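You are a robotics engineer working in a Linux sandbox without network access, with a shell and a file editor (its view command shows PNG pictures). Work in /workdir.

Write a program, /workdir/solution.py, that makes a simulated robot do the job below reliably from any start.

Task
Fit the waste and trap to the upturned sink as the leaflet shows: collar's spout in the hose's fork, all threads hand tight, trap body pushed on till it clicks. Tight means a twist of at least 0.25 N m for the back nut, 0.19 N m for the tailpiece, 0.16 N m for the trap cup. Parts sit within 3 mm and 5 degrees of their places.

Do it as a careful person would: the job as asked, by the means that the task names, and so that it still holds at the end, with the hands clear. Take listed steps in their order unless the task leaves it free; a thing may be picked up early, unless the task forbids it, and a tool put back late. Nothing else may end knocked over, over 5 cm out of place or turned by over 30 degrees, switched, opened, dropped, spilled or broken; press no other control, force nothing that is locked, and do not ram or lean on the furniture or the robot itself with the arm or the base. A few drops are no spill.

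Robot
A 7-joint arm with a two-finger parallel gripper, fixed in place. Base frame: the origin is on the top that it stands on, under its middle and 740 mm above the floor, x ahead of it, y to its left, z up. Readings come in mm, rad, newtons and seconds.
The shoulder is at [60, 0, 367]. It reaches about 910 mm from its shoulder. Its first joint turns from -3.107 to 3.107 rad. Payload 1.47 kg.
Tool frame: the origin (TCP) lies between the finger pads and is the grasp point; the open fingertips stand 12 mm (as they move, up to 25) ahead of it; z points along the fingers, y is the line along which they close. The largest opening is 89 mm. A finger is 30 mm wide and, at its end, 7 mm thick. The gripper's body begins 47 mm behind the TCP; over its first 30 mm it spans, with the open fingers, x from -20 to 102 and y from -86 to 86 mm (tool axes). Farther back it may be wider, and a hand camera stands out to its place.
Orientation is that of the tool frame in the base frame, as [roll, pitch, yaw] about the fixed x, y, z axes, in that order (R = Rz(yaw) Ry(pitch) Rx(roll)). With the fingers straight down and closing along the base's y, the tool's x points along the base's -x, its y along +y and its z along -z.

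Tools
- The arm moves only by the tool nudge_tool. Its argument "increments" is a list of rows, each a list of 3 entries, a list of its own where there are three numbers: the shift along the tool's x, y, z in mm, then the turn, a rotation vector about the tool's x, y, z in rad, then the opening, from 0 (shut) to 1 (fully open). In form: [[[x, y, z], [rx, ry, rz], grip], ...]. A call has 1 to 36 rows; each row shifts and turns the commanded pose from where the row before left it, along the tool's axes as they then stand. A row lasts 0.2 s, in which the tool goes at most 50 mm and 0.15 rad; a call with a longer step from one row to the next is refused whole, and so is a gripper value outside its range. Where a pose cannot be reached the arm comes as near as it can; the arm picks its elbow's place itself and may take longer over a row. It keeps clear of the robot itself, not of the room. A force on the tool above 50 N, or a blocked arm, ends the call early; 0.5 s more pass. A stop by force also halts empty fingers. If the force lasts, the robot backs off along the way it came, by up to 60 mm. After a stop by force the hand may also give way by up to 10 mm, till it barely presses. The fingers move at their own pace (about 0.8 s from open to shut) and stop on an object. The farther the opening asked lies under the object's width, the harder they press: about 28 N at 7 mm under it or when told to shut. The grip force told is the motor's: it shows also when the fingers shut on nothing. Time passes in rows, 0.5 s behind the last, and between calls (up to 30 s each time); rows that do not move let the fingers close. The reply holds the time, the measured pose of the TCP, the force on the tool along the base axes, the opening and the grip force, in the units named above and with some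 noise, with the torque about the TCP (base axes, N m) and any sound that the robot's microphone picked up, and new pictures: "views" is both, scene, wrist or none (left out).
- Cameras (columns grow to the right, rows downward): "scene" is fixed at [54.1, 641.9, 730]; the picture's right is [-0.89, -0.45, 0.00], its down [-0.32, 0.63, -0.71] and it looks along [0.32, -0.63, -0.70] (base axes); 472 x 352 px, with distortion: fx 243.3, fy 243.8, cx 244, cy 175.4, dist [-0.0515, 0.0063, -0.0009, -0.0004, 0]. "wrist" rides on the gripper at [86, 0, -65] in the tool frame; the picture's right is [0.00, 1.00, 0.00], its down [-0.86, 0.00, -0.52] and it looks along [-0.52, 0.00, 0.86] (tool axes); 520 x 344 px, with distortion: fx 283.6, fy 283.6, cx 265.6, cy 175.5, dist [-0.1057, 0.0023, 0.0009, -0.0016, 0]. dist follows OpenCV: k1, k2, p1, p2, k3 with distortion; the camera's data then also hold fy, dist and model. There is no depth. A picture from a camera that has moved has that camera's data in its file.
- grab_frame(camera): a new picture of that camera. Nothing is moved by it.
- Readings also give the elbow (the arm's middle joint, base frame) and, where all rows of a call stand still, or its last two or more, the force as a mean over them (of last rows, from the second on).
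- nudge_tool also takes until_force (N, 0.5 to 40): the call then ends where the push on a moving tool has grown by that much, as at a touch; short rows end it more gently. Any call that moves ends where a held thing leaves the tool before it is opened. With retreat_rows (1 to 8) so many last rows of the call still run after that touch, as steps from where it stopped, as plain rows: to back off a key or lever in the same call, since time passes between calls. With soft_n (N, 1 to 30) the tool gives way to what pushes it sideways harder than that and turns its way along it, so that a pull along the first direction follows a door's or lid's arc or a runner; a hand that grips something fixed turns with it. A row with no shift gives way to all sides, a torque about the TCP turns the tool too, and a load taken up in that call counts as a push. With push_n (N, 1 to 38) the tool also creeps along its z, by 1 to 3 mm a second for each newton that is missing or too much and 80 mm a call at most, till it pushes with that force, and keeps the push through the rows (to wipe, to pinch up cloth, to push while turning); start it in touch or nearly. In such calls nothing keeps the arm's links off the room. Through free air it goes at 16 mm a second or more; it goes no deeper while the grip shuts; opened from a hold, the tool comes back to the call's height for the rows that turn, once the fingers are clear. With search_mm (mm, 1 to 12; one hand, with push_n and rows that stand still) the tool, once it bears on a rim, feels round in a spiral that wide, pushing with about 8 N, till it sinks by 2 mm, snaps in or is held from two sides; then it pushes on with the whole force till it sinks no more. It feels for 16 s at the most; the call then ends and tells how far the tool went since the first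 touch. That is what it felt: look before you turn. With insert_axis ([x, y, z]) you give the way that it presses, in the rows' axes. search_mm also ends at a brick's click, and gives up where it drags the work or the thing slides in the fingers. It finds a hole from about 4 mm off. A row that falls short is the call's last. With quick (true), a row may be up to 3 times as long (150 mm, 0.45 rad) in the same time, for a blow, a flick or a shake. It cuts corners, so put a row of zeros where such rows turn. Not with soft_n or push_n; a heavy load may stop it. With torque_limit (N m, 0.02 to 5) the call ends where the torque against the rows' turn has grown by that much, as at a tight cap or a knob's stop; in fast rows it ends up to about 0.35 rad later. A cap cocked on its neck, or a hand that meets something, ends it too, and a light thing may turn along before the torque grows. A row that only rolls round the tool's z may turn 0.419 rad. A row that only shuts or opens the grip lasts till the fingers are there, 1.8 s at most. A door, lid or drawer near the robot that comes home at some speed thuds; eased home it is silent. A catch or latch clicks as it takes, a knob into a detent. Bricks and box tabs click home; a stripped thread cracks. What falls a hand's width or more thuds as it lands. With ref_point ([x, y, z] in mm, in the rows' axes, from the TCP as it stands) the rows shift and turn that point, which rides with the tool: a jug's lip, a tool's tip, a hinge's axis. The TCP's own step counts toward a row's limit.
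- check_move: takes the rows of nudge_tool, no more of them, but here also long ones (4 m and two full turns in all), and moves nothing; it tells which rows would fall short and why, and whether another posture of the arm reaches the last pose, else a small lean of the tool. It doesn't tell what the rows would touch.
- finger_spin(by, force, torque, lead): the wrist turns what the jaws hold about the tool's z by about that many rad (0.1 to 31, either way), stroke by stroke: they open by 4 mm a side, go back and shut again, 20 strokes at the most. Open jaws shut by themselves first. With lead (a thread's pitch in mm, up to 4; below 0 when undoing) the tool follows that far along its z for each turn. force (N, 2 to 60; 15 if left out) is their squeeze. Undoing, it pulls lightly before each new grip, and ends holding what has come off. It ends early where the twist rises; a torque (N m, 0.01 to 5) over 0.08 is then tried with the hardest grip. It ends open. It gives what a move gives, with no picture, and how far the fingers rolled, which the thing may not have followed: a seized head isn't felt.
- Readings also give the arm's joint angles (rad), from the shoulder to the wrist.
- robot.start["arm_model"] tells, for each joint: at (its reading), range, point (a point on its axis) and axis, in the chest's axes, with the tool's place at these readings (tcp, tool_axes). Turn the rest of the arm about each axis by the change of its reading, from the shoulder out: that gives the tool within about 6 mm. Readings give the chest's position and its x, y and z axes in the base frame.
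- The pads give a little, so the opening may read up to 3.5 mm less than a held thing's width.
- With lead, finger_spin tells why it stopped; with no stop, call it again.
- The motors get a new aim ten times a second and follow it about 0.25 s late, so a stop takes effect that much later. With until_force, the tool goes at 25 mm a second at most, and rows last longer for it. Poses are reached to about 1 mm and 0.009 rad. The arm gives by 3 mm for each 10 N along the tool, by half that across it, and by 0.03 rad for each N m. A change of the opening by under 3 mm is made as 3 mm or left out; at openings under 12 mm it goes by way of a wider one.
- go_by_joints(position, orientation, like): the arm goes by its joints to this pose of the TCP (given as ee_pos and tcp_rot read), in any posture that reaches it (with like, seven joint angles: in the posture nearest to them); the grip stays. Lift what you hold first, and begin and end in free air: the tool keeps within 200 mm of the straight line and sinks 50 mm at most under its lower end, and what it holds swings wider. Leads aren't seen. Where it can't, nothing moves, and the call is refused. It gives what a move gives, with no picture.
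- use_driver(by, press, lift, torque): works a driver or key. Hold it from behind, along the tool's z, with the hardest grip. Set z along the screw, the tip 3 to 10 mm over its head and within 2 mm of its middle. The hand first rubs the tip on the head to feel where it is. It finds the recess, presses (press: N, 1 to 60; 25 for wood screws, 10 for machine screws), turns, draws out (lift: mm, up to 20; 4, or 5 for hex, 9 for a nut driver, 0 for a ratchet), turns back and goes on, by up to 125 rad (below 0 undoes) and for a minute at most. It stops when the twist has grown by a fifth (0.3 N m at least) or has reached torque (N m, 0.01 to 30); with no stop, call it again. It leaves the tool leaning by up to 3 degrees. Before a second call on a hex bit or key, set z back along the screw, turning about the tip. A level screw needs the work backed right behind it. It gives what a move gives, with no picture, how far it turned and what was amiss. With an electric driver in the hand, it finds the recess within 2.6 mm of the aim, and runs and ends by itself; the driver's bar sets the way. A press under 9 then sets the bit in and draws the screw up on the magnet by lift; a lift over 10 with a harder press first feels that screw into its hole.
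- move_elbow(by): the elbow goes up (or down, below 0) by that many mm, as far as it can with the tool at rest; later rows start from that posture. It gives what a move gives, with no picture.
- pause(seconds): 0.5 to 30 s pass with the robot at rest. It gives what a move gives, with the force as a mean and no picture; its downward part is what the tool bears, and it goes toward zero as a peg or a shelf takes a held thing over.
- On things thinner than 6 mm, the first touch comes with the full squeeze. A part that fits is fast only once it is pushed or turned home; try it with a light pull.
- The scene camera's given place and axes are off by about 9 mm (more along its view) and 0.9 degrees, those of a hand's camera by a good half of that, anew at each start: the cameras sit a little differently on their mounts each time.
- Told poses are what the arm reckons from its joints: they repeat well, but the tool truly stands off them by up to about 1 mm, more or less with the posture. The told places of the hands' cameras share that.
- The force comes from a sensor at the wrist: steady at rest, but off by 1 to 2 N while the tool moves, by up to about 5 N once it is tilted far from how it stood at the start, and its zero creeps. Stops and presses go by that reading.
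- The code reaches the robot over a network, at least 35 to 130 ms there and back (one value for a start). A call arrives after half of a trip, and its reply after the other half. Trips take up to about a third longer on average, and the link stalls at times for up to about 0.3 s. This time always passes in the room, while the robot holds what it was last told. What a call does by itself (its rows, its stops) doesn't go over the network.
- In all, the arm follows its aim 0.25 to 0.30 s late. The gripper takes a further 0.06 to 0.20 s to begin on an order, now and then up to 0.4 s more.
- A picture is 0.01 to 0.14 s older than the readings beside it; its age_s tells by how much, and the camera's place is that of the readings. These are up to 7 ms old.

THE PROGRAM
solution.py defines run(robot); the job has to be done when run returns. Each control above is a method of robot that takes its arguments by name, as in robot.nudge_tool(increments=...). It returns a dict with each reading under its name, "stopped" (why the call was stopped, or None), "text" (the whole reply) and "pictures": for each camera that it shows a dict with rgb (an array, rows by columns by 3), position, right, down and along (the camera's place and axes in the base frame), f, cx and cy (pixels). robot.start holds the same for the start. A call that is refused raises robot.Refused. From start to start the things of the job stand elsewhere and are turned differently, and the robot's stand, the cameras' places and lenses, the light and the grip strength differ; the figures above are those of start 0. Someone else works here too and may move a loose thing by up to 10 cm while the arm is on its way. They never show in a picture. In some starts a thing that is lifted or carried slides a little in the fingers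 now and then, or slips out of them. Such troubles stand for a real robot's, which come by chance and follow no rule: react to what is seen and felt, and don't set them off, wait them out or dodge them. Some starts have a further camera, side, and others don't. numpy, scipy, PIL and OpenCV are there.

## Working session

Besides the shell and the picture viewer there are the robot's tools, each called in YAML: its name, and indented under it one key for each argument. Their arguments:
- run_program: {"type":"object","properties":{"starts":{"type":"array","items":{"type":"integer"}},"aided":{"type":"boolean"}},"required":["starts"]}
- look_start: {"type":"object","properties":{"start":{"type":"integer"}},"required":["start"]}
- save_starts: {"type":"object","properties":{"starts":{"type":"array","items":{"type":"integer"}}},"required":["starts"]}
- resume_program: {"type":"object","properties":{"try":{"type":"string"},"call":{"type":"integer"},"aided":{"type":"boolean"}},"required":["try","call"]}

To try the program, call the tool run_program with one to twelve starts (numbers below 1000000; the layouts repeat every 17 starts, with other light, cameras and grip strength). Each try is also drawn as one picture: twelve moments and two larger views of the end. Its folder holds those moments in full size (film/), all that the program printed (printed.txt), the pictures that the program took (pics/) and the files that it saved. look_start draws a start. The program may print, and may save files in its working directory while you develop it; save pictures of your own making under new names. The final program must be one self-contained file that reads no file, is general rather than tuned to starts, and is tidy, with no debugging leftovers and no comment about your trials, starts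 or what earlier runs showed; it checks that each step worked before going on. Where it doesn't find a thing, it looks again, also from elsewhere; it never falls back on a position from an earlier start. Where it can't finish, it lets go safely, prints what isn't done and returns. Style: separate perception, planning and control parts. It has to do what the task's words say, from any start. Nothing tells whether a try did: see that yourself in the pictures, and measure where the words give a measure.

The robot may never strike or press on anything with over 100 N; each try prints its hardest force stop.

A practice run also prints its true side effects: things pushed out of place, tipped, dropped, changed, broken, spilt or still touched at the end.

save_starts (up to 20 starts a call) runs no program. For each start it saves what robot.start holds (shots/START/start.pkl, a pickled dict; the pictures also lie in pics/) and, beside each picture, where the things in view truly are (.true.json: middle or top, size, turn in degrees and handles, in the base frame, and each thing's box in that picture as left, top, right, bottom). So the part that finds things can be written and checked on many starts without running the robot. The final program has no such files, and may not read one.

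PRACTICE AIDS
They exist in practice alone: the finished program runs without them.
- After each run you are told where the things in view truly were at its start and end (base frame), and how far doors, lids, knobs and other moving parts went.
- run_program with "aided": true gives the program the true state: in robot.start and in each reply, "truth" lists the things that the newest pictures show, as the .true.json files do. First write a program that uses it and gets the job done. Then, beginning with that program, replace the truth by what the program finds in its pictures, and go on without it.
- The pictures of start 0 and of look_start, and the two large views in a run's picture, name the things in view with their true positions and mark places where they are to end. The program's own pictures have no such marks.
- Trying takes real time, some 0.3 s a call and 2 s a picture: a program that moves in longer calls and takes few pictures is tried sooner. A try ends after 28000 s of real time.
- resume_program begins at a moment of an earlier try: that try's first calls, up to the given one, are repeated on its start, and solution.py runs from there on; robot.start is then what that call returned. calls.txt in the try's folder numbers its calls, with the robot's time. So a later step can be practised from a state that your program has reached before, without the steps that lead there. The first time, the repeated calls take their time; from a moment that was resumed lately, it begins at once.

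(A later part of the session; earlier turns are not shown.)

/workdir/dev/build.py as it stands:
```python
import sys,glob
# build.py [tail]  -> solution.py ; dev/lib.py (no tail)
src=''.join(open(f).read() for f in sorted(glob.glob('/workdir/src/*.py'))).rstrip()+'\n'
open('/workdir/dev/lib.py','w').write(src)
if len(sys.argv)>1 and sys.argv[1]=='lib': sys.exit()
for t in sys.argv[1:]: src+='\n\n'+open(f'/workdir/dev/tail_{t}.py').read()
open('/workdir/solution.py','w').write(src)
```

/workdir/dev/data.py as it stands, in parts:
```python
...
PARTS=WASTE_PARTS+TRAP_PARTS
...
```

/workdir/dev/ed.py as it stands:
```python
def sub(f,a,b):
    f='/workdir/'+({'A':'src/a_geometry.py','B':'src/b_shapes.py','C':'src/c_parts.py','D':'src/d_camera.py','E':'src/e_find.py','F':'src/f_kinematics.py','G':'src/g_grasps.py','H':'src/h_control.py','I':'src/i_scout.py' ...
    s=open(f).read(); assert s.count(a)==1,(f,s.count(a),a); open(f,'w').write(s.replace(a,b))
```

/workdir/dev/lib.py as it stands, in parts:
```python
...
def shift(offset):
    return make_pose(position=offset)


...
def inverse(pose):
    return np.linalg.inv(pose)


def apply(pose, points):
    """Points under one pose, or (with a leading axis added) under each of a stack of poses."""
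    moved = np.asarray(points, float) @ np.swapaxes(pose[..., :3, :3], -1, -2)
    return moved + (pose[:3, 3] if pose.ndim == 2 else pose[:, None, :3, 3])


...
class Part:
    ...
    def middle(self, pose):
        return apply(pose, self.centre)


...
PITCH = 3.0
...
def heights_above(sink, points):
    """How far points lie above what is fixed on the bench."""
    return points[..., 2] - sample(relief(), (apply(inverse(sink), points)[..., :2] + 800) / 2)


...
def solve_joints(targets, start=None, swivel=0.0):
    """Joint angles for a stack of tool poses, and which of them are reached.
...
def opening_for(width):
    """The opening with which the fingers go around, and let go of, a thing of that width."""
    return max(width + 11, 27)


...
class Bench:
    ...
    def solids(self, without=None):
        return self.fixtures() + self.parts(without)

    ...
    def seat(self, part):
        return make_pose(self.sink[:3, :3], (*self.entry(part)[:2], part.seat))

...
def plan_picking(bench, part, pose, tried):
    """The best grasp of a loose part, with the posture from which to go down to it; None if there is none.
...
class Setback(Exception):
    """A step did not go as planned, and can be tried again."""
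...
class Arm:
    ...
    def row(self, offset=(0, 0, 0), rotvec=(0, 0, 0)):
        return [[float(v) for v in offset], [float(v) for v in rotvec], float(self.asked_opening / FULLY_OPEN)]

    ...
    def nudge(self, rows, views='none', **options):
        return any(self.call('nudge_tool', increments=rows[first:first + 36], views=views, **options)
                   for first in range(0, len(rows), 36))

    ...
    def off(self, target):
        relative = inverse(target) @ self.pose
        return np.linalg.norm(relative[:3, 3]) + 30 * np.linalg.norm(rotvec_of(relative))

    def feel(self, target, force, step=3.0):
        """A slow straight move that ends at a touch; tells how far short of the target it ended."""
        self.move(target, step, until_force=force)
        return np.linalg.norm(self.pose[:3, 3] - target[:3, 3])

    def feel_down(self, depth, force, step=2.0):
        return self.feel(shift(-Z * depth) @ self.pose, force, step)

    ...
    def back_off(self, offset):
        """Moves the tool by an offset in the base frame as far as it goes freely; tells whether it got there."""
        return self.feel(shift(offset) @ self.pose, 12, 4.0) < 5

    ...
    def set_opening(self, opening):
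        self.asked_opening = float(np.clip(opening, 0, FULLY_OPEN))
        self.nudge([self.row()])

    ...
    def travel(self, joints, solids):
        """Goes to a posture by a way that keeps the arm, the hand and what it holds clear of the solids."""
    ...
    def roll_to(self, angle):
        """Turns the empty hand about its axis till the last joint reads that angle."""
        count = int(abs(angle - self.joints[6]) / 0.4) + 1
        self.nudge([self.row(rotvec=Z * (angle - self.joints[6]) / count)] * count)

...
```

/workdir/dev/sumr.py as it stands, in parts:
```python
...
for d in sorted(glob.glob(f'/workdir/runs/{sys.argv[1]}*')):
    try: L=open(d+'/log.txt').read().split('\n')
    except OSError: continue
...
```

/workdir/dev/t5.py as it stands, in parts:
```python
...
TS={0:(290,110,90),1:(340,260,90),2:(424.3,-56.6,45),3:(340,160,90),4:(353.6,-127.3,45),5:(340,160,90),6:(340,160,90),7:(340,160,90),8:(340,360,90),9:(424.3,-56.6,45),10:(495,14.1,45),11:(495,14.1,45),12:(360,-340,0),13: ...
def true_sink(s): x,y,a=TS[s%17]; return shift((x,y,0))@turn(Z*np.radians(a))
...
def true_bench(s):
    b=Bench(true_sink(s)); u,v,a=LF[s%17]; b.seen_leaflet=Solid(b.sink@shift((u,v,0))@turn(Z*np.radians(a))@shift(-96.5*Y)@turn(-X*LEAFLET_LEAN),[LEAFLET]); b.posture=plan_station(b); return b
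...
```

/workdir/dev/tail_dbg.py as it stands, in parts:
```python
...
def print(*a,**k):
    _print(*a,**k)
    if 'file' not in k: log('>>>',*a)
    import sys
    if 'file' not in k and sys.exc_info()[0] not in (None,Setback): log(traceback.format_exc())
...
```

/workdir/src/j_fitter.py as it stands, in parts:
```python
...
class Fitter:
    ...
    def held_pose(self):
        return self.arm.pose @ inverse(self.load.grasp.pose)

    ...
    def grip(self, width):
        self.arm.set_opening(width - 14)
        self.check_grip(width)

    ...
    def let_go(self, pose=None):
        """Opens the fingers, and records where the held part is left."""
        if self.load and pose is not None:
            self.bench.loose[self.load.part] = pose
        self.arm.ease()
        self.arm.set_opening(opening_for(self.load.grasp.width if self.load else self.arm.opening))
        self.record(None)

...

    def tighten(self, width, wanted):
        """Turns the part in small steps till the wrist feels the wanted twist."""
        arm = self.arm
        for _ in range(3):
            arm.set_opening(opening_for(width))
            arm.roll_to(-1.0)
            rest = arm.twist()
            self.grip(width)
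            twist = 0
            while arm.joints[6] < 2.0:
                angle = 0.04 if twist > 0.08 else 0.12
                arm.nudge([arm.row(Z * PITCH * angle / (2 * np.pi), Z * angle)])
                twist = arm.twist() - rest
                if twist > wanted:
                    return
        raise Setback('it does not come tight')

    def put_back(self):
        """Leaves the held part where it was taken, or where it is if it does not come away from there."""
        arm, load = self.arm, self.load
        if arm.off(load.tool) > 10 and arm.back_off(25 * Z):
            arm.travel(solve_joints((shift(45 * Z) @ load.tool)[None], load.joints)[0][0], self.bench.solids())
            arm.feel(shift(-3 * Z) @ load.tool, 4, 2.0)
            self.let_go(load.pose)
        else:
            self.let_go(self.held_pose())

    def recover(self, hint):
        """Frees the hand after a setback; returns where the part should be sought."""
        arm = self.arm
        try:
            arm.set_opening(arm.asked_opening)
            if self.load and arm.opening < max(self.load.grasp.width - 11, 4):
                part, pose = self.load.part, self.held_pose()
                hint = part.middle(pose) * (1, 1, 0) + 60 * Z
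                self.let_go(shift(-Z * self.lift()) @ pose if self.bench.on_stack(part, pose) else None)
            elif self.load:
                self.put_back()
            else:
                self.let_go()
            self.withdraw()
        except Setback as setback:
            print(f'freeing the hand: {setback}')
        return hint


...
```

```bash
cd /workdir; for f in runs/0{37,38,39,40,42,43}*/log.txt; do awk -v F=$f '/PICK #/{on=0} /PICK #.*trap body final False w (48.5|40|51)/{p=$8" "$9" "$10" "$11" "$12" "$13" "$14" "$15; on=1; o=""} on==1 && /until_force.: 12/{w=$0; sub(/.* w /,"",w); o="w" substr(w,1,4)} on && /in_hand.*moved/{m=$0; sub(/.*moved/,"",m); s=$5; print F, p, o, s, m; on=0} on && />>>/{print F,p,o,$0; on=0}' $f; done | sed 's/runs\///; s/\/log.txt//; s/  */ /g' | cut -c1-150
```

```text
037_start2 w 48.5 gc 4.9 lean 90 tilt 4 w48.1 0.25 [ 0.1 -0.2 -0. ] [ 0.5 0.1 -0. ]
037_start8 w 40 gc 5.5 lean 60 tilt 37 w40.3 0.22 [ 0.1 -0.2 0.2] [ 0.3 0.1 -0.1]
038_start12 w 48.5 gc 5.6 lean 90 tilt 9 w46.4 -0.04 [ 2. 1.2 -0.4] [-0.9 5.3 -0.7]
038_start13 w 48.5 gc 4.9 lean 75 tilt 25 w48.4 0.14 [-0.2 -0.1 1.5] [-2.2 1.8 -1. ]
038_start14 w 48.5 gc 4.9 lean 90 tilt 6 w49.6 0.24 [-1.1 -0. 0.8] [-0.2 -0.1 0.4]
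038_start15 w 48.5 gc 4.9 lean 90 tilt 24 w50.2 0.24 [0.3 0.1 0.3] [0.2 0.1 0.3]
038_start16 w 40 gc 5.6 lean 75 tilt 11 w40.8 0.22 [ 0.1 0.1 -0.5] [ 0.1 -0.1 -0. ]
039_start19 w 48.5 gc 4.9 lean 90 tilt 4 w48.1 0.24 [ 0.7 0.2 -1.2] [-0.7 0.8 -0.1]
039_start19 w 48.5 gc 4.8 lean 60 tilt 30 w48.4 0.24 [0.2 0.1 1.9] [-0.3 0.3 -0.1]
040_start12 w 51 gc 7.9 lean 75 tilt 17 w50.0 0.16 [-1.3 -0.2 -0.4] [0. 0.3 0.3]
040_start20 w 48.5 gc 4.8 lean 60 tilt 31 w50.0 0.24 [0.9 0.3 0.9] [-0.3 -0.1 0.2]
040_start25 w 40 gc 5.5 lean 60 tilt 37 w40.4 0.23 [-0.5 0.1 -0.3] [ 0.1 -0.2 0.3]
040_start30 w 48.5 gc 4.9 lean 75 tilt 26 w48.5 0.25 [ 0.4 0. -0.3] [-0. -0.3 0.1]
040_start48 w 48.5 gc 4.9 lean 90 tilt 6 w49.7 0.25 [ 0.1 0. -0.1] [-0. 0.3 -0.1]
042_start27 w 51 gc 7.9 lean 90 tilt 5 w52.0 0.16 [0.3 0.2 1.5] [ 0. -0.1 -0.3]
042_start34 w 48.5 gc 4.7 lean 45 tilt 5 w49.9 0.24 [ 1.9 0.4 -0.6] [-0.5 1.4 0.1]
043_start51 w 48.5 gc 4.7 lean 45 tilt 5 w50.1 0.25 [1.8 0.5 0.2] [-1.2 2. -1.6]
043_start53 w 48.5 gc 4.9 lean 90 tilt 4 w48.0 0.27 [ 0.6 -0. -0.6] [-0.1 0.3 -0.1]
043_start54 w 48.5 gc 4.8 lean 60 tilt 24 w48.4 0.26 [ 1.7 -0.2 0.3] [-0.4 -0.5 -0.1]
043_start55 w 48.5 gc 4.8 lean 60 tilt 32 w50.0 0.23 [ 1.1 -0.4 0.5] [ 0.9 -1.1 0.3]
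043_start56 w 48.5 gc 4.8 lean 60 tilt 30 w49.9 667 >>> trap body: the fingers hold 34 mm, not 48
043_start61 w 51 gc 7.9 lean 90 tilt 5 w52.1 0.17 [ 0.5 -0.4 0.4] [ 0.3 -0.2 0.4]
043_start61 w 48.5 gc 4.7 lean 45 tilt 45 779 >>> trap body: the fingers met something on the way down
043_start61 w 48.5 gc 4.9 lean 90 tilt 21 w47.9 0.26 [ 0.2 -0. -0.6] [ 0.2 0.3 -0.3]
043_start63 w 51 gc 7.9 lean 75 tilt 17 w49.9 0.17 [-1.2 -0.1 0.4] [-0.3 0.6 0.2]
043_start64 w 48.5 gc 4.9 lean 75 tilt 26 w48.4 0.26 [ 0.4 -0.3 0.4] [-0.1 0.1 -0.2]
043_start65 w 48.5 gc 4.9 lean 90 tilt 6 w49.7 0.29 [-0.9 0.2 0.4] [-0.3 0.1 0.6]
043_start66 w 48.5 gc 4.9 lean 90 tilt 24 w49.8 718 >>> trap body: the fingers hold 35 mm, not 48
043_start66 w 48.5 gc 4.7 lean 45 tilt 45 w48.3 0.25 [ 1.4 -0. 0.2] [0. 0.3 0. ]
```

```bash
cd /workdir; grep -l -i crack runs/*/log.txt | head; cat dev/t5.py | head -30; for f in runs/043*/log.txt; do grep twist $f | grep -v finger_spin | awk '{t=$3; if(p>t+0.1) printf "%.2f ",p; p=t} END{printf "%.2f | ",p}'; done
```

```text
from data import *
TS={0:(290,110,90),1:(340,260,90),2:(424.3,-56.6,45),3:(340,160,90),4:(353.6,-127.3,45),5:(340,160,90),6:(340,160,90),7:(340,160,90),8:(340,360,90),9:(424.3,-56.6,45),10:(495,14.1,45),11:(495,14.1,45),12:(360,-340,0),13:(340,210,90),14:(290,410,90),15:(340,110,90),16:(340,210,90)}
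def true_sink(s): x,y,a=TS[s%17]; return shift((x,y,0))@turn(Z*np.radians(a))
LF={0:(325,375,4),1:(340,350,0),2:(252,411,18),3:(322,311,7),4:(297,344,11),5:(436,261,-14),6:(288,354,7),7:(310,410,1),8:(375,314,-4),9:(356,300,-3),10:(298,356,-7),11:(327,310,1),12:(227,418,-6),13:(449,250,-9),14:(244,336,14),15:(338,367,0),16:(300,358,-11)}
def true_bench(s):
    b=Bench(true_sink(s)); u,v,a=LF[s%17]; b.seen_leaflet=Solid(b.sink@shift((u,v,0))@turn(Z*np.radians(a))@shift(-96.5*Y)@turn(-X*LEAFLET_LEAN),[LEAFLET]); b.posture=plan_station(b); return b
if __name__=='__main__':
  for s in (21,4,13,10,2):
    D=load(s); V=D['get']('first','cal'); k=true_sink(s); P,O=sink_marks(); out=O@k[:3,:3].T; print(s)
    for v in V:
        m=D['mount']
        for reach in (5,2,2):
            v.remount(m); px,n=edge_normals(v,apply(k,P),np.cross(Z,out),out); off,_=peak_offsets(*steps_across(v.smooth.mean(2),px,n,reach)); at=px+off[:,None]*n
            def res(x):
                v.remount(m@shift(x[:3])@turn(x[3:]/300)); return ((v.project(apply(k,P))-at)*n).sum(1)
            x=least_squares(res,np.zeros(6),loss='cauchy',f_scale=.4).x; r=res(x); m=m@shift(x[:3])@turn(x[3:]/300)
        print('   ',m[:3,3],np.degrees(rotvec_of(m)),'res %.2f'%np.median(abs(r)))
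0.45 0.54 0.51 | 0.59 0.52 1.15 | 0.46 0.67 0.78 | 0.28 0.48 0.52 0.45 | 0.59 0.31 0.64 0.63 | 0.67 0.69 0.63 | 0.54 0.56 0.51 | 0.41 0.23 0.18 0.52 0.59 0.39 | 0.51 0.64 0.51 | 0.48 0.34 0.55 0.43 | 0.73 0.54 0.90 | 0.58 0.48 0.73 0.75 | 
```

```bash
cd /workdir; for s in 52 53 55 62 65; do echo "-- $s"; awk '/finger_spin/{l=$0; sub(/.* T \[/,"",l); sub(/\].*/,"",l); n=split(l,a,", "); printf " [spin %s]",a[3]} /   twist /{printf " %.2f@%.2f",$3,$5} />>>.*fitted/&&/nut|tailp|cup/{print " <" $4}' runs/043_start$s/log.txt; done; grep finger_spin runs/043_start52/log.txt | tail -2 | cut -c100-500
```

```text
-- 52
 [spin 0.0] [spin 0.0] [spin 0.01] -0.00@-0.99 0.28@-0.89 0.59@-0.85 <nut:
 [spin 0.01] [spin 0.01] 0.01@-0.99 0.27@-0.88 0.30@-0.85 0.31@-0.81 0.35@-0.77 0.34@-0.73 0.52@-0.70 <fitted
 [spin 0.0] [spin 0.0] 0.01@-0.98 0.26@-0.87 0.30@-0.83 0.30@-0.79 1.15@-0.78 <cup:
-- 53
 [spin 0.01] [spin 0.0] [spin 0.0] -0.00@-1.00 0.18@-0.89 0.20@-0.84 0.22@-0.80 0.25@-0.76 0.29@-0.72 0.22@-0.69 0.18@-0.64 0.15@-0.60 0.30@-0.57 0.34@-0.53 0.38@-0.49 0.46@-0.45 <nut:
 [spin 0.0] [spin 0.0] 0.01@-0.95 0.27@-0.84 0.29@-0.80 0.30@-0.76 0.30@-0.72 0.31@-0.68 0.42@-0.65 0.67@-0.62 <fitted
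 [spin 0.0] [spin -0.01] -0.01@-0.59 0.21@-0.50 0.22@-0.46 0.25@-0.42 0.24@-0.38 0.25@-0.34 0.78@-0.32 <cup:
-- 55
 [spin 0.0] [spin 0.0] 0.00@-0.75 0.19@-0.65 0.59@-0.61 <nut:
 [spin 0.0] [spin 0.0] 0.00@-0.64 0.41@-0.55 0.33@-0.51 0.31@-0.47 0.19@-0.43 0.35@-0.39 0.64@-0.37 <fitted
 [spin 0.0] [spin 0.0] -0.01@-0.51 0.27@-0.41 0.27@-0.38 0.27@-0.34 0.63@-0.30 <cup:
-- 62
 [spin -0.01] [spin 0.0] 0.00@-0.99 0.41@-0.89 0.23@-0.84 0.11@-0.80 0.18@-0.76 -0.06@-0.72 0.17@-0.61 0.52@-0.58 <nut:
 [spin 0.0] [spin 0.0] -0.00@-1.00 0.25@-0.88 0.27@-0.85 0.30@-0.81 0.35@-0.77 0.32@-0.73 0.28@-0.69 0.59@-0.66 <fitted
 [spin 0.01] [spin 0.0] 0.01@-1.00 0.20@-0.89 0.22@-0.85 0.26@-0.81 0.29@-0.77 0.28@-0.73 0.39@-0.69 <cup:
-- 65
 [spin -0.01] [spin 0.0] [spin -0.01] -0.00@-0.96 0.44@-0.86 0.73@-0.82 <nut:
 [spin 0.0] [spin -0.01] -0.00@-1.00 0.25@-0.89 0.26@-0.84 0.27@-0.81 0.33@-0.77 0.29@-0.73 0.40@-0.69 0.54@-0.65 <fitted
 [spin -0.01] [spin -0.01] -0.00@-1.00 0.27@-0.89 0.27@-0.85 0.26@-0.81 0.90@-0.79 <cup:
F [-0.4, 0.7, -0.4] T [-0.11, -0.08, 0.0] w 71.6 fingers rolled: 12.008|strokes: 5
F [-0.5, 0.9, -0.3] T [-0.12, -0.08, 0.0] w 71.2 fingers rolled: 1.484|strokes: 3|stopped: the twist at the wrist rose to the torque asked for
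```

```bash
cd /workdir/dev
cat > e9.py <<'EOF'
from ed import sub
s=open('../src/j_fitter.py').read()
a=s.index('    def tighten('); b=s.index('    def recover(')
s=s[:a]+'''    def tighten(self, width, wanted):
        """Turns the part till the wrist feels the wanted twist, and feels it again at once in a fresh grip.

        The last tries ask for a little less, in case the fingers slip.
        """
        self.turn_till(width, wanted)
        if not any(self.turn_till(width, share * wanted) < 0.12 for share in (1, 1, 0.85, 0.7, 0.7)):
            raise Setback('it does not come tight')

    def turn_till(self, width, wanted):
        """Grips the part anew and turns it in small steps till the twist is reached; tells how far that was."""
        arm, turned, angle = self.arm, 0.0, 0.025
        arm.set_opening(opening_for(width))
        arm.roll_to(-1.0)
        rest = arm.twist()
        self.grip(width)
        while turned < 1.5:
            arm.nudge([arm.row(Z * PITCH * angle / (2 * np.pi), Z * angle)])
            turned, twist = turned + angle, arm.twist() - rest
            if twist > wanted:
                break
            angle = 0.12 if twist < 0.08 and turned > 0.1 else 0.025
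        return turned

    def put_back(self):
        """Leaves the held part where it was taken or, if it cannot be brought there, on what lies under it."""
        arm, load = self.arm, self.load
        with suppress(NoWay):
            if arm.off(load.tool) > 10 and arm.back_off(25 * Z):
                arm.travel(solve_joints((shift(45 * Z) @ load.tool)[None], load.joints)[0][0], self.bench.solids())
                arm.feel(shift(-3 * Z) @ load.tool, 4, 2.0)
                self.let_go(load.pose)
                return
        arm.feel_down(heights_above(self.bench.sink, apply(self.held_pose(), load.part.hull)).min() + 3, 4, 3.0)
        self.let_go(self.held_pose())

'''+s[b:]
open('../src/j_fitter.py','w').write(s)
EOF
python3 e9.py; python3 build.py dbg; cat > t42.py <<'EOF'
# parts of one layout with the robot's place of another
from t5 import *
P={}
for f in ('10','32'): P.update(pickle.load(open(f'/workdir/v/poses{f}.pkl','rb')))
rng=np.random.default_rng(int(sys.argv[1])); n=0
for s in (0,1,2,3,4,8,10,12,13,14,15):
  for o in rng.choice([k for k in range(17) if k!=11 and TS[k]!=TS[s]],1,replace=False):
    b=true_bench(s); b.loose={p:b.sink@inverse(true_sink(o))@P[o,p.name] for p in PARTS}
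    for p in PARTS:
        k=plan_picking(b,p,b.loose[p],[]); n+=1; m=p.middle(b.loose[p])
        if k is None: print(s,o,p.name,m.round(),'r %.0f'%np.hypot(m[0]-60,m[1]),'axis',b.loose[p][:3,2].round(1),flush=True)
        del b.loose[p]; b.fitted[p]=b.seat(p)
print(n)
EOF
export OMP_NUM_THREADS=1; (timeout 560 python3 t42.py 1 > /tmp/t31a.txt 2>&1 &) ; timeout 560 python3 t42.py 2 > /tmp/t31b.txt 2>&1; sleep 15; cat /tmp/t31a.txt /tmp/t31b.txt
```

```text
14 4 trap cup [381. 767.  42.] r 831 axis [-0. -0.  1.]
88
88
```

run_program:
  starts: [57,58,59,67]
  aided: true

```text
start 57: the program ran to its end; ended at 1268 s after 649 calls; force stops 0; side effects: none; picture: runs/044_start57/film.png
truly, at the start (base frame, mm): waste seal middle [362.0, -176.0, 27.0], turned 86.0 degrees; overflow collar middle [481.0, -305.0, 21.0], turned 76.0 degrees; fibre washer middle [443.0, -142.0, 28.0], turned 88.0 degrees; dip tube middle [434.0, 387.0, 36.0], turned -88.0 degrees; back nut middle [314.0, -318.0, 7.0], turned -159.0 degrees; tailpiece middle [223.0, -73.0, 41.0], turned -14.0 degrees; trap body middle [470.0, 609.0, 35.0], turned 68.0 degrees; trap cup middle [237.0, 498.0, 44.0], turned -69.0 degrees
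truly, at the end (base frame, mm): waste seal middle [340.0, 159.0, 142.0], turned -36.0 degrees; overflow collar middle [340.0, 172.0, 157.0], turned 89.0 degrees; fibre washer middle [340.0, 159.0, 170.0], turned -151.0 degrees; back nut middle [340.0, 160.0, 179.0], turned -71.0 degrees; tailpiece middle [340.0, 160.0, 221.0], turned 81.0 degrees; trap body middle [340.0, 195.0, 276.0], turned 90.0 degrees; trap cup middle [340.0, 160.0, 317.0], turned -91.0 degrees
waste seal: fitted
overflow collar: it has moved
overflow collar: fitted
fibre washer: fitted
back nut: fitted
tailpiece: fitted
trap body: fitted
dip tube: fitted
trap cup: fitted
The waste and trap are fitted.
calls 649 pics 91 clock 1268 real 786

start 58: the program ran to its end; ended at 1084 s after 589 calls; force stops 0; side effects: none; picture: runs/044_start58/film.png
truly, at the start (base frame, mm): waste seal middle [365.0, -140.0, 30.0], turned 90.0 degrees; overflow collar middle [479.0, -249.0, 29.0], turned 172.0 degrees; fibre washer middle [455.0, -140.0, 28.0], turned 90.0 degrees; dip tube middle [469.0, 385.0, 32.0], turned -15.0 degrees; back nut middle [274.0, -111.0, 25.0], turned -7.0 degrees; tailpiece middle [229.0, -307.0, 41.0], turned -3.0 degrees; trap body middle [351.0, 542.0, 60.0], turned -110.0 degrees; trap cup middle [233.0, 545.0, 44.0], turned -163.0 degrees
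truly, at the end (base frame, mm): waste seal middle [339.0, 160.0, 142.0], turned 114.0 degrees; overflow collar middle [339.0, 174.0, 157.0], turned 88.0 degrees; back nut middle [340.0, 160.0, 179.0], turned 135.0 degrees; tailpiece middle [340.0, 160.0, 221.0], turned -135.0 degrees; trap body middle [340.0, 195.0, 276.0], turned 89.0 degrees; trap cup middle [340.0, 160.0, 317.0], turned 33.0 degrees
waste seal: fitted
overflow collar: the fingers hold 43 mm, not 57
overflow collar: fitted
fibre washer: fitted
back nut: fitted
tailpiece: fitted
trap body: fitted
dip tube: fitted
trap cup: fitted
The waste and trap are fitted.
calls 589 pics 81 clock 1084 real 643

start 59: the program ran to its end; ended at 1203 s after 651 calls; force stops 0; side effects: none; picture: runs/044_start59/film.png
truly, at the start (base frame, mm): waste seal middle [355.0, 47.0, 27.0], turned 88.0 degrees; overflow collar middle [397.0, -110.0, 11.0], turned 22.0 degrees; fibre washer middle [455.0, 60.0, 28.0], turned 90.0 degrees; dip tube middle [423.0, 699.0, 54.0], turned -90.0 degrees; back nut middle [265.0, 101.0, 25.0], turned 72.0 degrees; tailpiece middle [292.0, -78.0, 51.0], turned 146.0 degrees; trap body middle [448.0, 626.0, 41.0], turned 2.0 degrees; trap cup middle [210.0, 608.0, 34.0], turned -156.0 degrees
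truly, at the end (base frame, mm): waste seal middle [341.0, 360.0, 142.0], turned 160.0 degrees; overflow collar middle [341.0, 373.0, 157.0], turned 90.0 degrees; fibre washer middle [341.0, 359.0, 170.0], turned 155.0 degrees; back nut middle [340.0, 360.0, 179.0], turned 128.0 degrees; tailpiece middle [340.0, 360.0, 221.0], turned -33.0 degrees; trap body middle [340.0, 395.0, 276.0], turned 90.0 degrees; trap cup middle [340.0, 360.0, 317.0], turned -37.0 degrees
waste seal: fitted
overflow collar: fitted
fibre washer: fitted
back nut: the fingers met something on the way down
back nut: fitted
tailpiece: fitted
trap body: fitted
dip tube: fitted
trap cup: fitted
The waste and trap are fitted.
calls 651 pics 88 clock 1203 real 713

start 67: the program ran to its end; ended at 1129 s after 613 calls; force stops 0; side effects: none; picture: runs/044_start67/film.png
truly, at the start (base frame, mm): waste seal middle [296.0, -107.0, 22.0], turned 101.0 degrees; overflow collar middle [522.0, -251.0, 11.0], turned 71.0 degrees; fibre washer middle [449.0, -123.0, 26.0], turned 91.0 degrees; dip tube middle [522.0, 442.0, 36.0], turned 102.0 degrees; back nut middle [319.0, -285.0, 7.0], turned -44.0 degrees; tailpiece middle [428.0, -274.0, 33.0], turned -106.0 degrees; trap body middle [526.0, 575.0, 33.0], turned -121.0 degrees; trap cup middle [264.0, 510.0, 44.0], turned -48.0 degrees
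truly, at the end (base frame, mm): waste seal middle [340.0, 211.0, 142.0], turned 78.0 degrees; overflow collar middle [339.0, 223.0, 157.0], turned 87.0 degrees; back nut middle [340.0, 210.0, 179.0], turned 82.0 degrees; tailpiece middle [340.0, 210.0, 221.0], turned 168.0 degrees; trap body middle [339.0, 245.0, 276.0], turned 91.0 degrees; trap cup middle [340.0, 210.0, 317.0], turned -42.0 degrees
waste seal: fitted
overflow collar: fitted
fibre washer: fitted
back nut: fitted
tailpiece: fitted
trap body: fitted
dip tube: fitted
trap cup: fitted
The waste and trap are fitted.
calls 613 pics 81 clock 1129 real 684
```

```bash
cd /workdir; for d in runs/044*; do echo "-- $d"; awk '/   twist /{if($5<-0.9||($3<0.03&&$3>-0.03))printf " /"; printf " %.2f",$3} />>>.*fitted/&&/nut|tailp|cup/{print " <" $4}' $d/log.txt; done
```

```text
-- runs/044_start57
 / 0.01 0.15 0.13 0.20 0.21 0.20 0.43 0.27 0.56 / 0.01 / 0.32 / 0.30 / 0.15 0.38 0.16 -0.04 -0.09 0.66 / 0.01 / 0.44 / 0.17 / 0.11 0.06 / 0.02 -0.23 0.66 / 0.02 / 0.28 / 0.49 <nut:
 0.03 0.23 0.24 0.27 0.28 0.30 0.31 0.33 0.35 0.36 0.36 0.32 0.52 0.66 / 0.02 / 0.55 <fitted
 / 0.03 / 0.23 / 0.25 0.28 0.28 0.29 0.33 0.30 0.30 0.31 0.68 / 0.03 / 0.62 <cup:
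-- runs/044_start58
 / -0.00 / 0.08 / 0.13 0.19 0.22 0.21 0.22 0.23 0.22 0.26 0.28 0.30 0.31 0.32 0.37 0.38 0.37 0.45 / -0.00 / 0.45 / 0.48 <nut:
 / -0.01 / 0.20 / 0.20 / 0.19 0.23 0.28 0.19 0.27 0.32 0.33 0.34 0.34 0.32 0.37 0.34 0.27 0.33 0.29 0.56 / 0.00 / 0.47 / 0.60 <fitted
 / -0.00 / 0.24 / 0.25 0.28 0.26 0.28 0.29 0.28 0.45 / -0.01 / 0.54 <cup:
-- runs/044_start59
 / -0.02 / 0.60 / -0.02 / 0.17 / 0.38 / 0.48 <nut:
 / -0.02 / 0.21 / 0.22 / 0.24 / 0.24 0.26 0.31 0.33 0.28 0.30 0.31 0.30 0.55 / -0.01 / 0.28 / 0.24 / 0.23 / 0.23 0.47 0.52 / -0.02 / 0.30 / 0.28 / 0.27 0.20 0.56 / -0.02 / 0.32 / 0.25 / 0.21 / 0.24 0.52 / -0.02 / 0.31 / 0.26 / 0.23 / 0.25 0.49 / -0.02 / 0.33 <fitted
 / -0.02 / 0.18 / 0.19 / 0.20 / 0.21 0.23 0.23 0.24 0.23 0.24 0.25 0.75 / -0.02 / 0.51 <cup:
-- runs/044_start67
 / 0.00 / 0.08 / 0.10 / 0.12 0.14 0.22 0.21 0.27 0.27 0.23 0.33 0.29 0.33 0.34 0.41 0.37 0.39 0.43 0.51 / 0.01 / 0.50 <nut:
 / -0.00 / 0.17 / 0.17 / 0.19 0.24 0.28 0.28 0.29 0.29 0.31 0.31 0.28 0.24 0.37 0.40 0.40 0.36 0.28 0.27 0.23 0.44 0.52 / -0.00 / 0.58 <fitted
 / 0.03 / 0.25 / 0.25 / 0.27 0.27 0.28 0.30 0.31 0.31 0.32 0.77 / 0.01 / 0.81 <cup:
```

```bash
cd /workdir/dev; cat > e10.py <<'EOF'
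s=open('../src/j_fitter.py').read()
a=s.index('    def tighten('); b=s.index('    def put_back(')
s=s[:a]+'''    def tighten(self, width, wanted):
        """Turns the part till the wrist has felt the wanted twist in two separate grips.

        Further grips ask for a little less, in case the fingers slip.
        """
        reached = 0
        for share in (1, 1, 0.85, 0.7, 0.7):
            reached += self.turn_till(width, share * wanted)
            if reached == 2:
                return
        raise Setback('it does not come tight')

    def turn_till(self, width, wanted):
        """Grips the part anew and turns it in small steps; tells whether the twist rises to the wanted one."""
        arm, turned, angle = self.arm, 0.0, 0.025
        arm.set_opening(opening_for(width))
        arm.roll_to(-1.0)
        rest = arm.twist()
        self.grip(width)
        while turned < 1.5:
            arm.nudge([arm.row(Z * PITCH * angle / (2 * np.pi), Z * angle)])
            turned, twist = turned + angle, arm.twist() - rest
            if twist > wanted:
                return True
            angle = 0.12 if twist < 0.08 and turned > 0.3 else 0.025
        return False

'''+s[b:]
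open('../src/j_fitter.py','w').write(s)
EOF
python3 e10.py; python3 build.py; grep -n "#" ../solution.py | grep -v "=====" | cut -c1-150; wc ../solution.py
```

```text
18:# Geometry: poses, and the shapes of the parts, the bench and the hand
157:# The bench, in the sink's frame: the origin on the table under the waste, x toward the hose.
174:# Where loose parts may stand that are not on record.
178:# The leaflet leans back from its lower edge, somewhere in its zone. Its own frame lies in the sheet, on that edge.
186:# The hand, in the tool's frame.
291:# How far above its seat a part stops when it is set on: on its thread or its catch, or, for the seal, where
292:# the finger inside it meets the waste.
294:# The twist to which the threads are tightened (N m). The tailpiece is made tighter than the cup, which twists it.
300:# Perception
792:# Planning
991:# Where each part may be held: a point on an axis, the width there, how far the fingertips may reach
992:# past that point, how far the tool may lean off the axis (degrees), how unsteady the hold is, and how far
993:# beside the axis the tool stands to pinch a ring's wall. A part is fitted in its first hold; the others only
994:# get it out of awkward places. The seal is too soft for a grip across it.
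1010:# How far the arm gives without harm when the closing fingertips bear on something.
1013:# pose: the tool in the part's frame; final: whether the part can be fitted in this grasp
1015:# pose: where the part goes; rise: how far above it the part is brought first; spot: the resting spot, if it is one;
1016:# detour: a cost for the further grasps that it takes from there
1228:# Control
1392:# The job
1397:# Where a lost part is sought in turn, in the sink's frame with x toward the part's own board.
1608:# part, grasp: what the hand holds, and how; tool, joints, pose: where it was taken
 1882 11512 93651 ../solution.py
```

View /workdir/runs/044_start67/film.png

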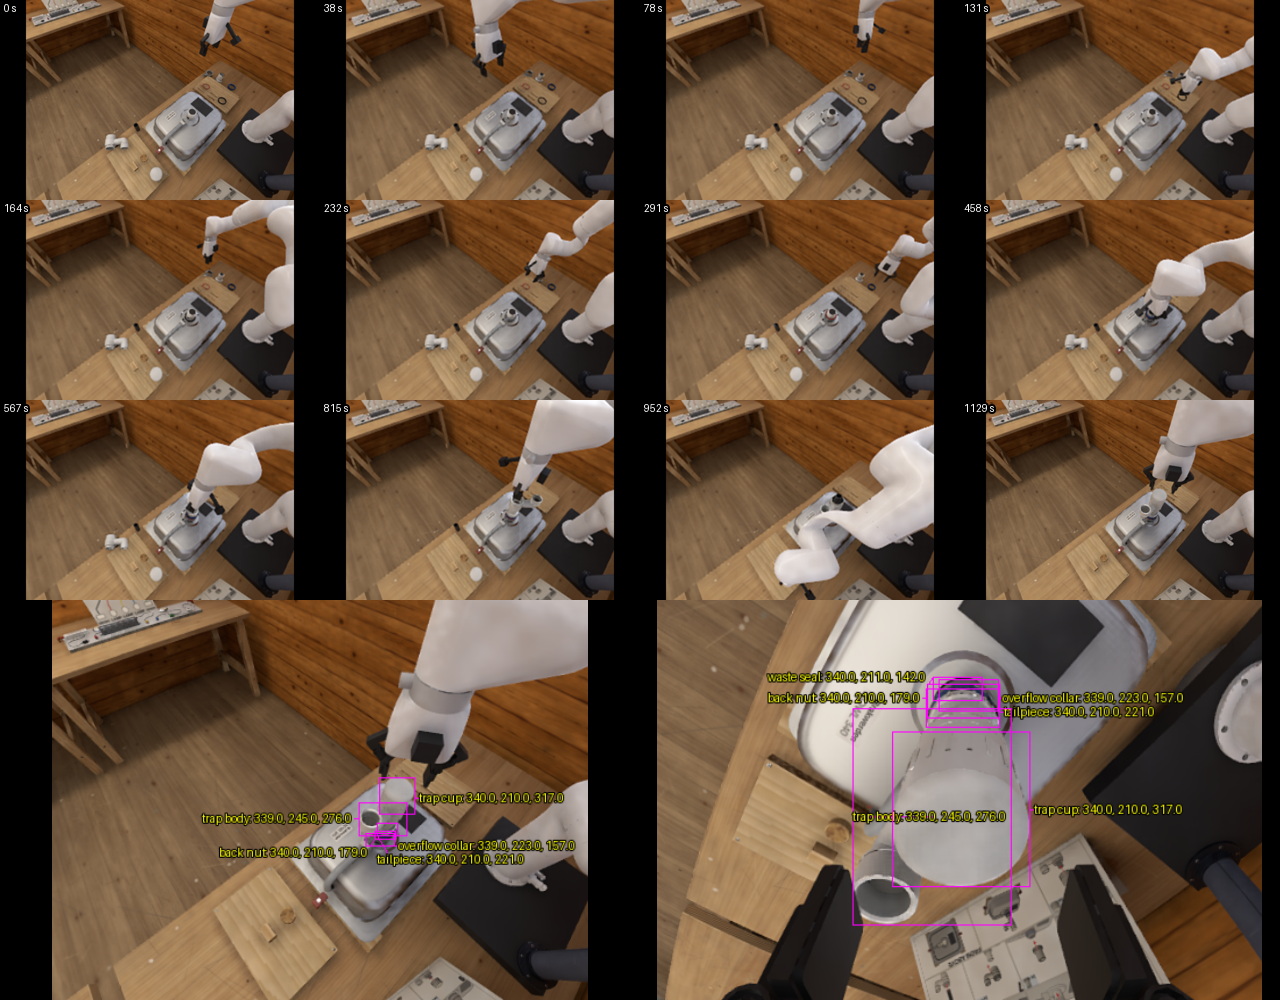

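```bash
cd /workdir && python3 dev/build.py && wc -l solution.py && tail -30 solution.py && python3 -c "import ast;ast.parse(open('solution.py').read())" && grep -n "truth\|open(" solution.py | head
```

```text
1882 solution.py
        """Frees the hand after a setback; returns where the part should be sought."""
        arm = self.arm
        try:
            arm.set_opening(arm.asked_opening)
            if self.load and arm.opening < max(self.load.grasp.width - 11, 4):
                part, pose = self.load.part, self.held_pose()
                hint = part.middle(pose) * (1, 1, 0) + 60 * Z
                self.let_go(shift(-Z * self.lift()) @ pose if self.bench.on_stack(part, pose) else None)
            elif self.load:
                self.put_back()
            else:
                self.let_go()
            self.withdraw()
        except Setback as setback:
            print(f'freeing the hand: {setback}')
        return hint


def run(robot):
    arm = Arm(robot)
    scout, left = Scout(arm), WASTE_PARTS + TRAP_PARTS
    try:
        scout.find_sink()
        scout.survey_bench()
        fitter = Fitter(arm, scout)
        while left and fitter.fit(left[0]):
            print(f'{left.pop(0).name}: fitted')
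    except Exception as trouble:
        print(trouble)
    print('not done: ' + ', '.join(part.name for part in left) if left else 'The waste and trap are fitted.')
```

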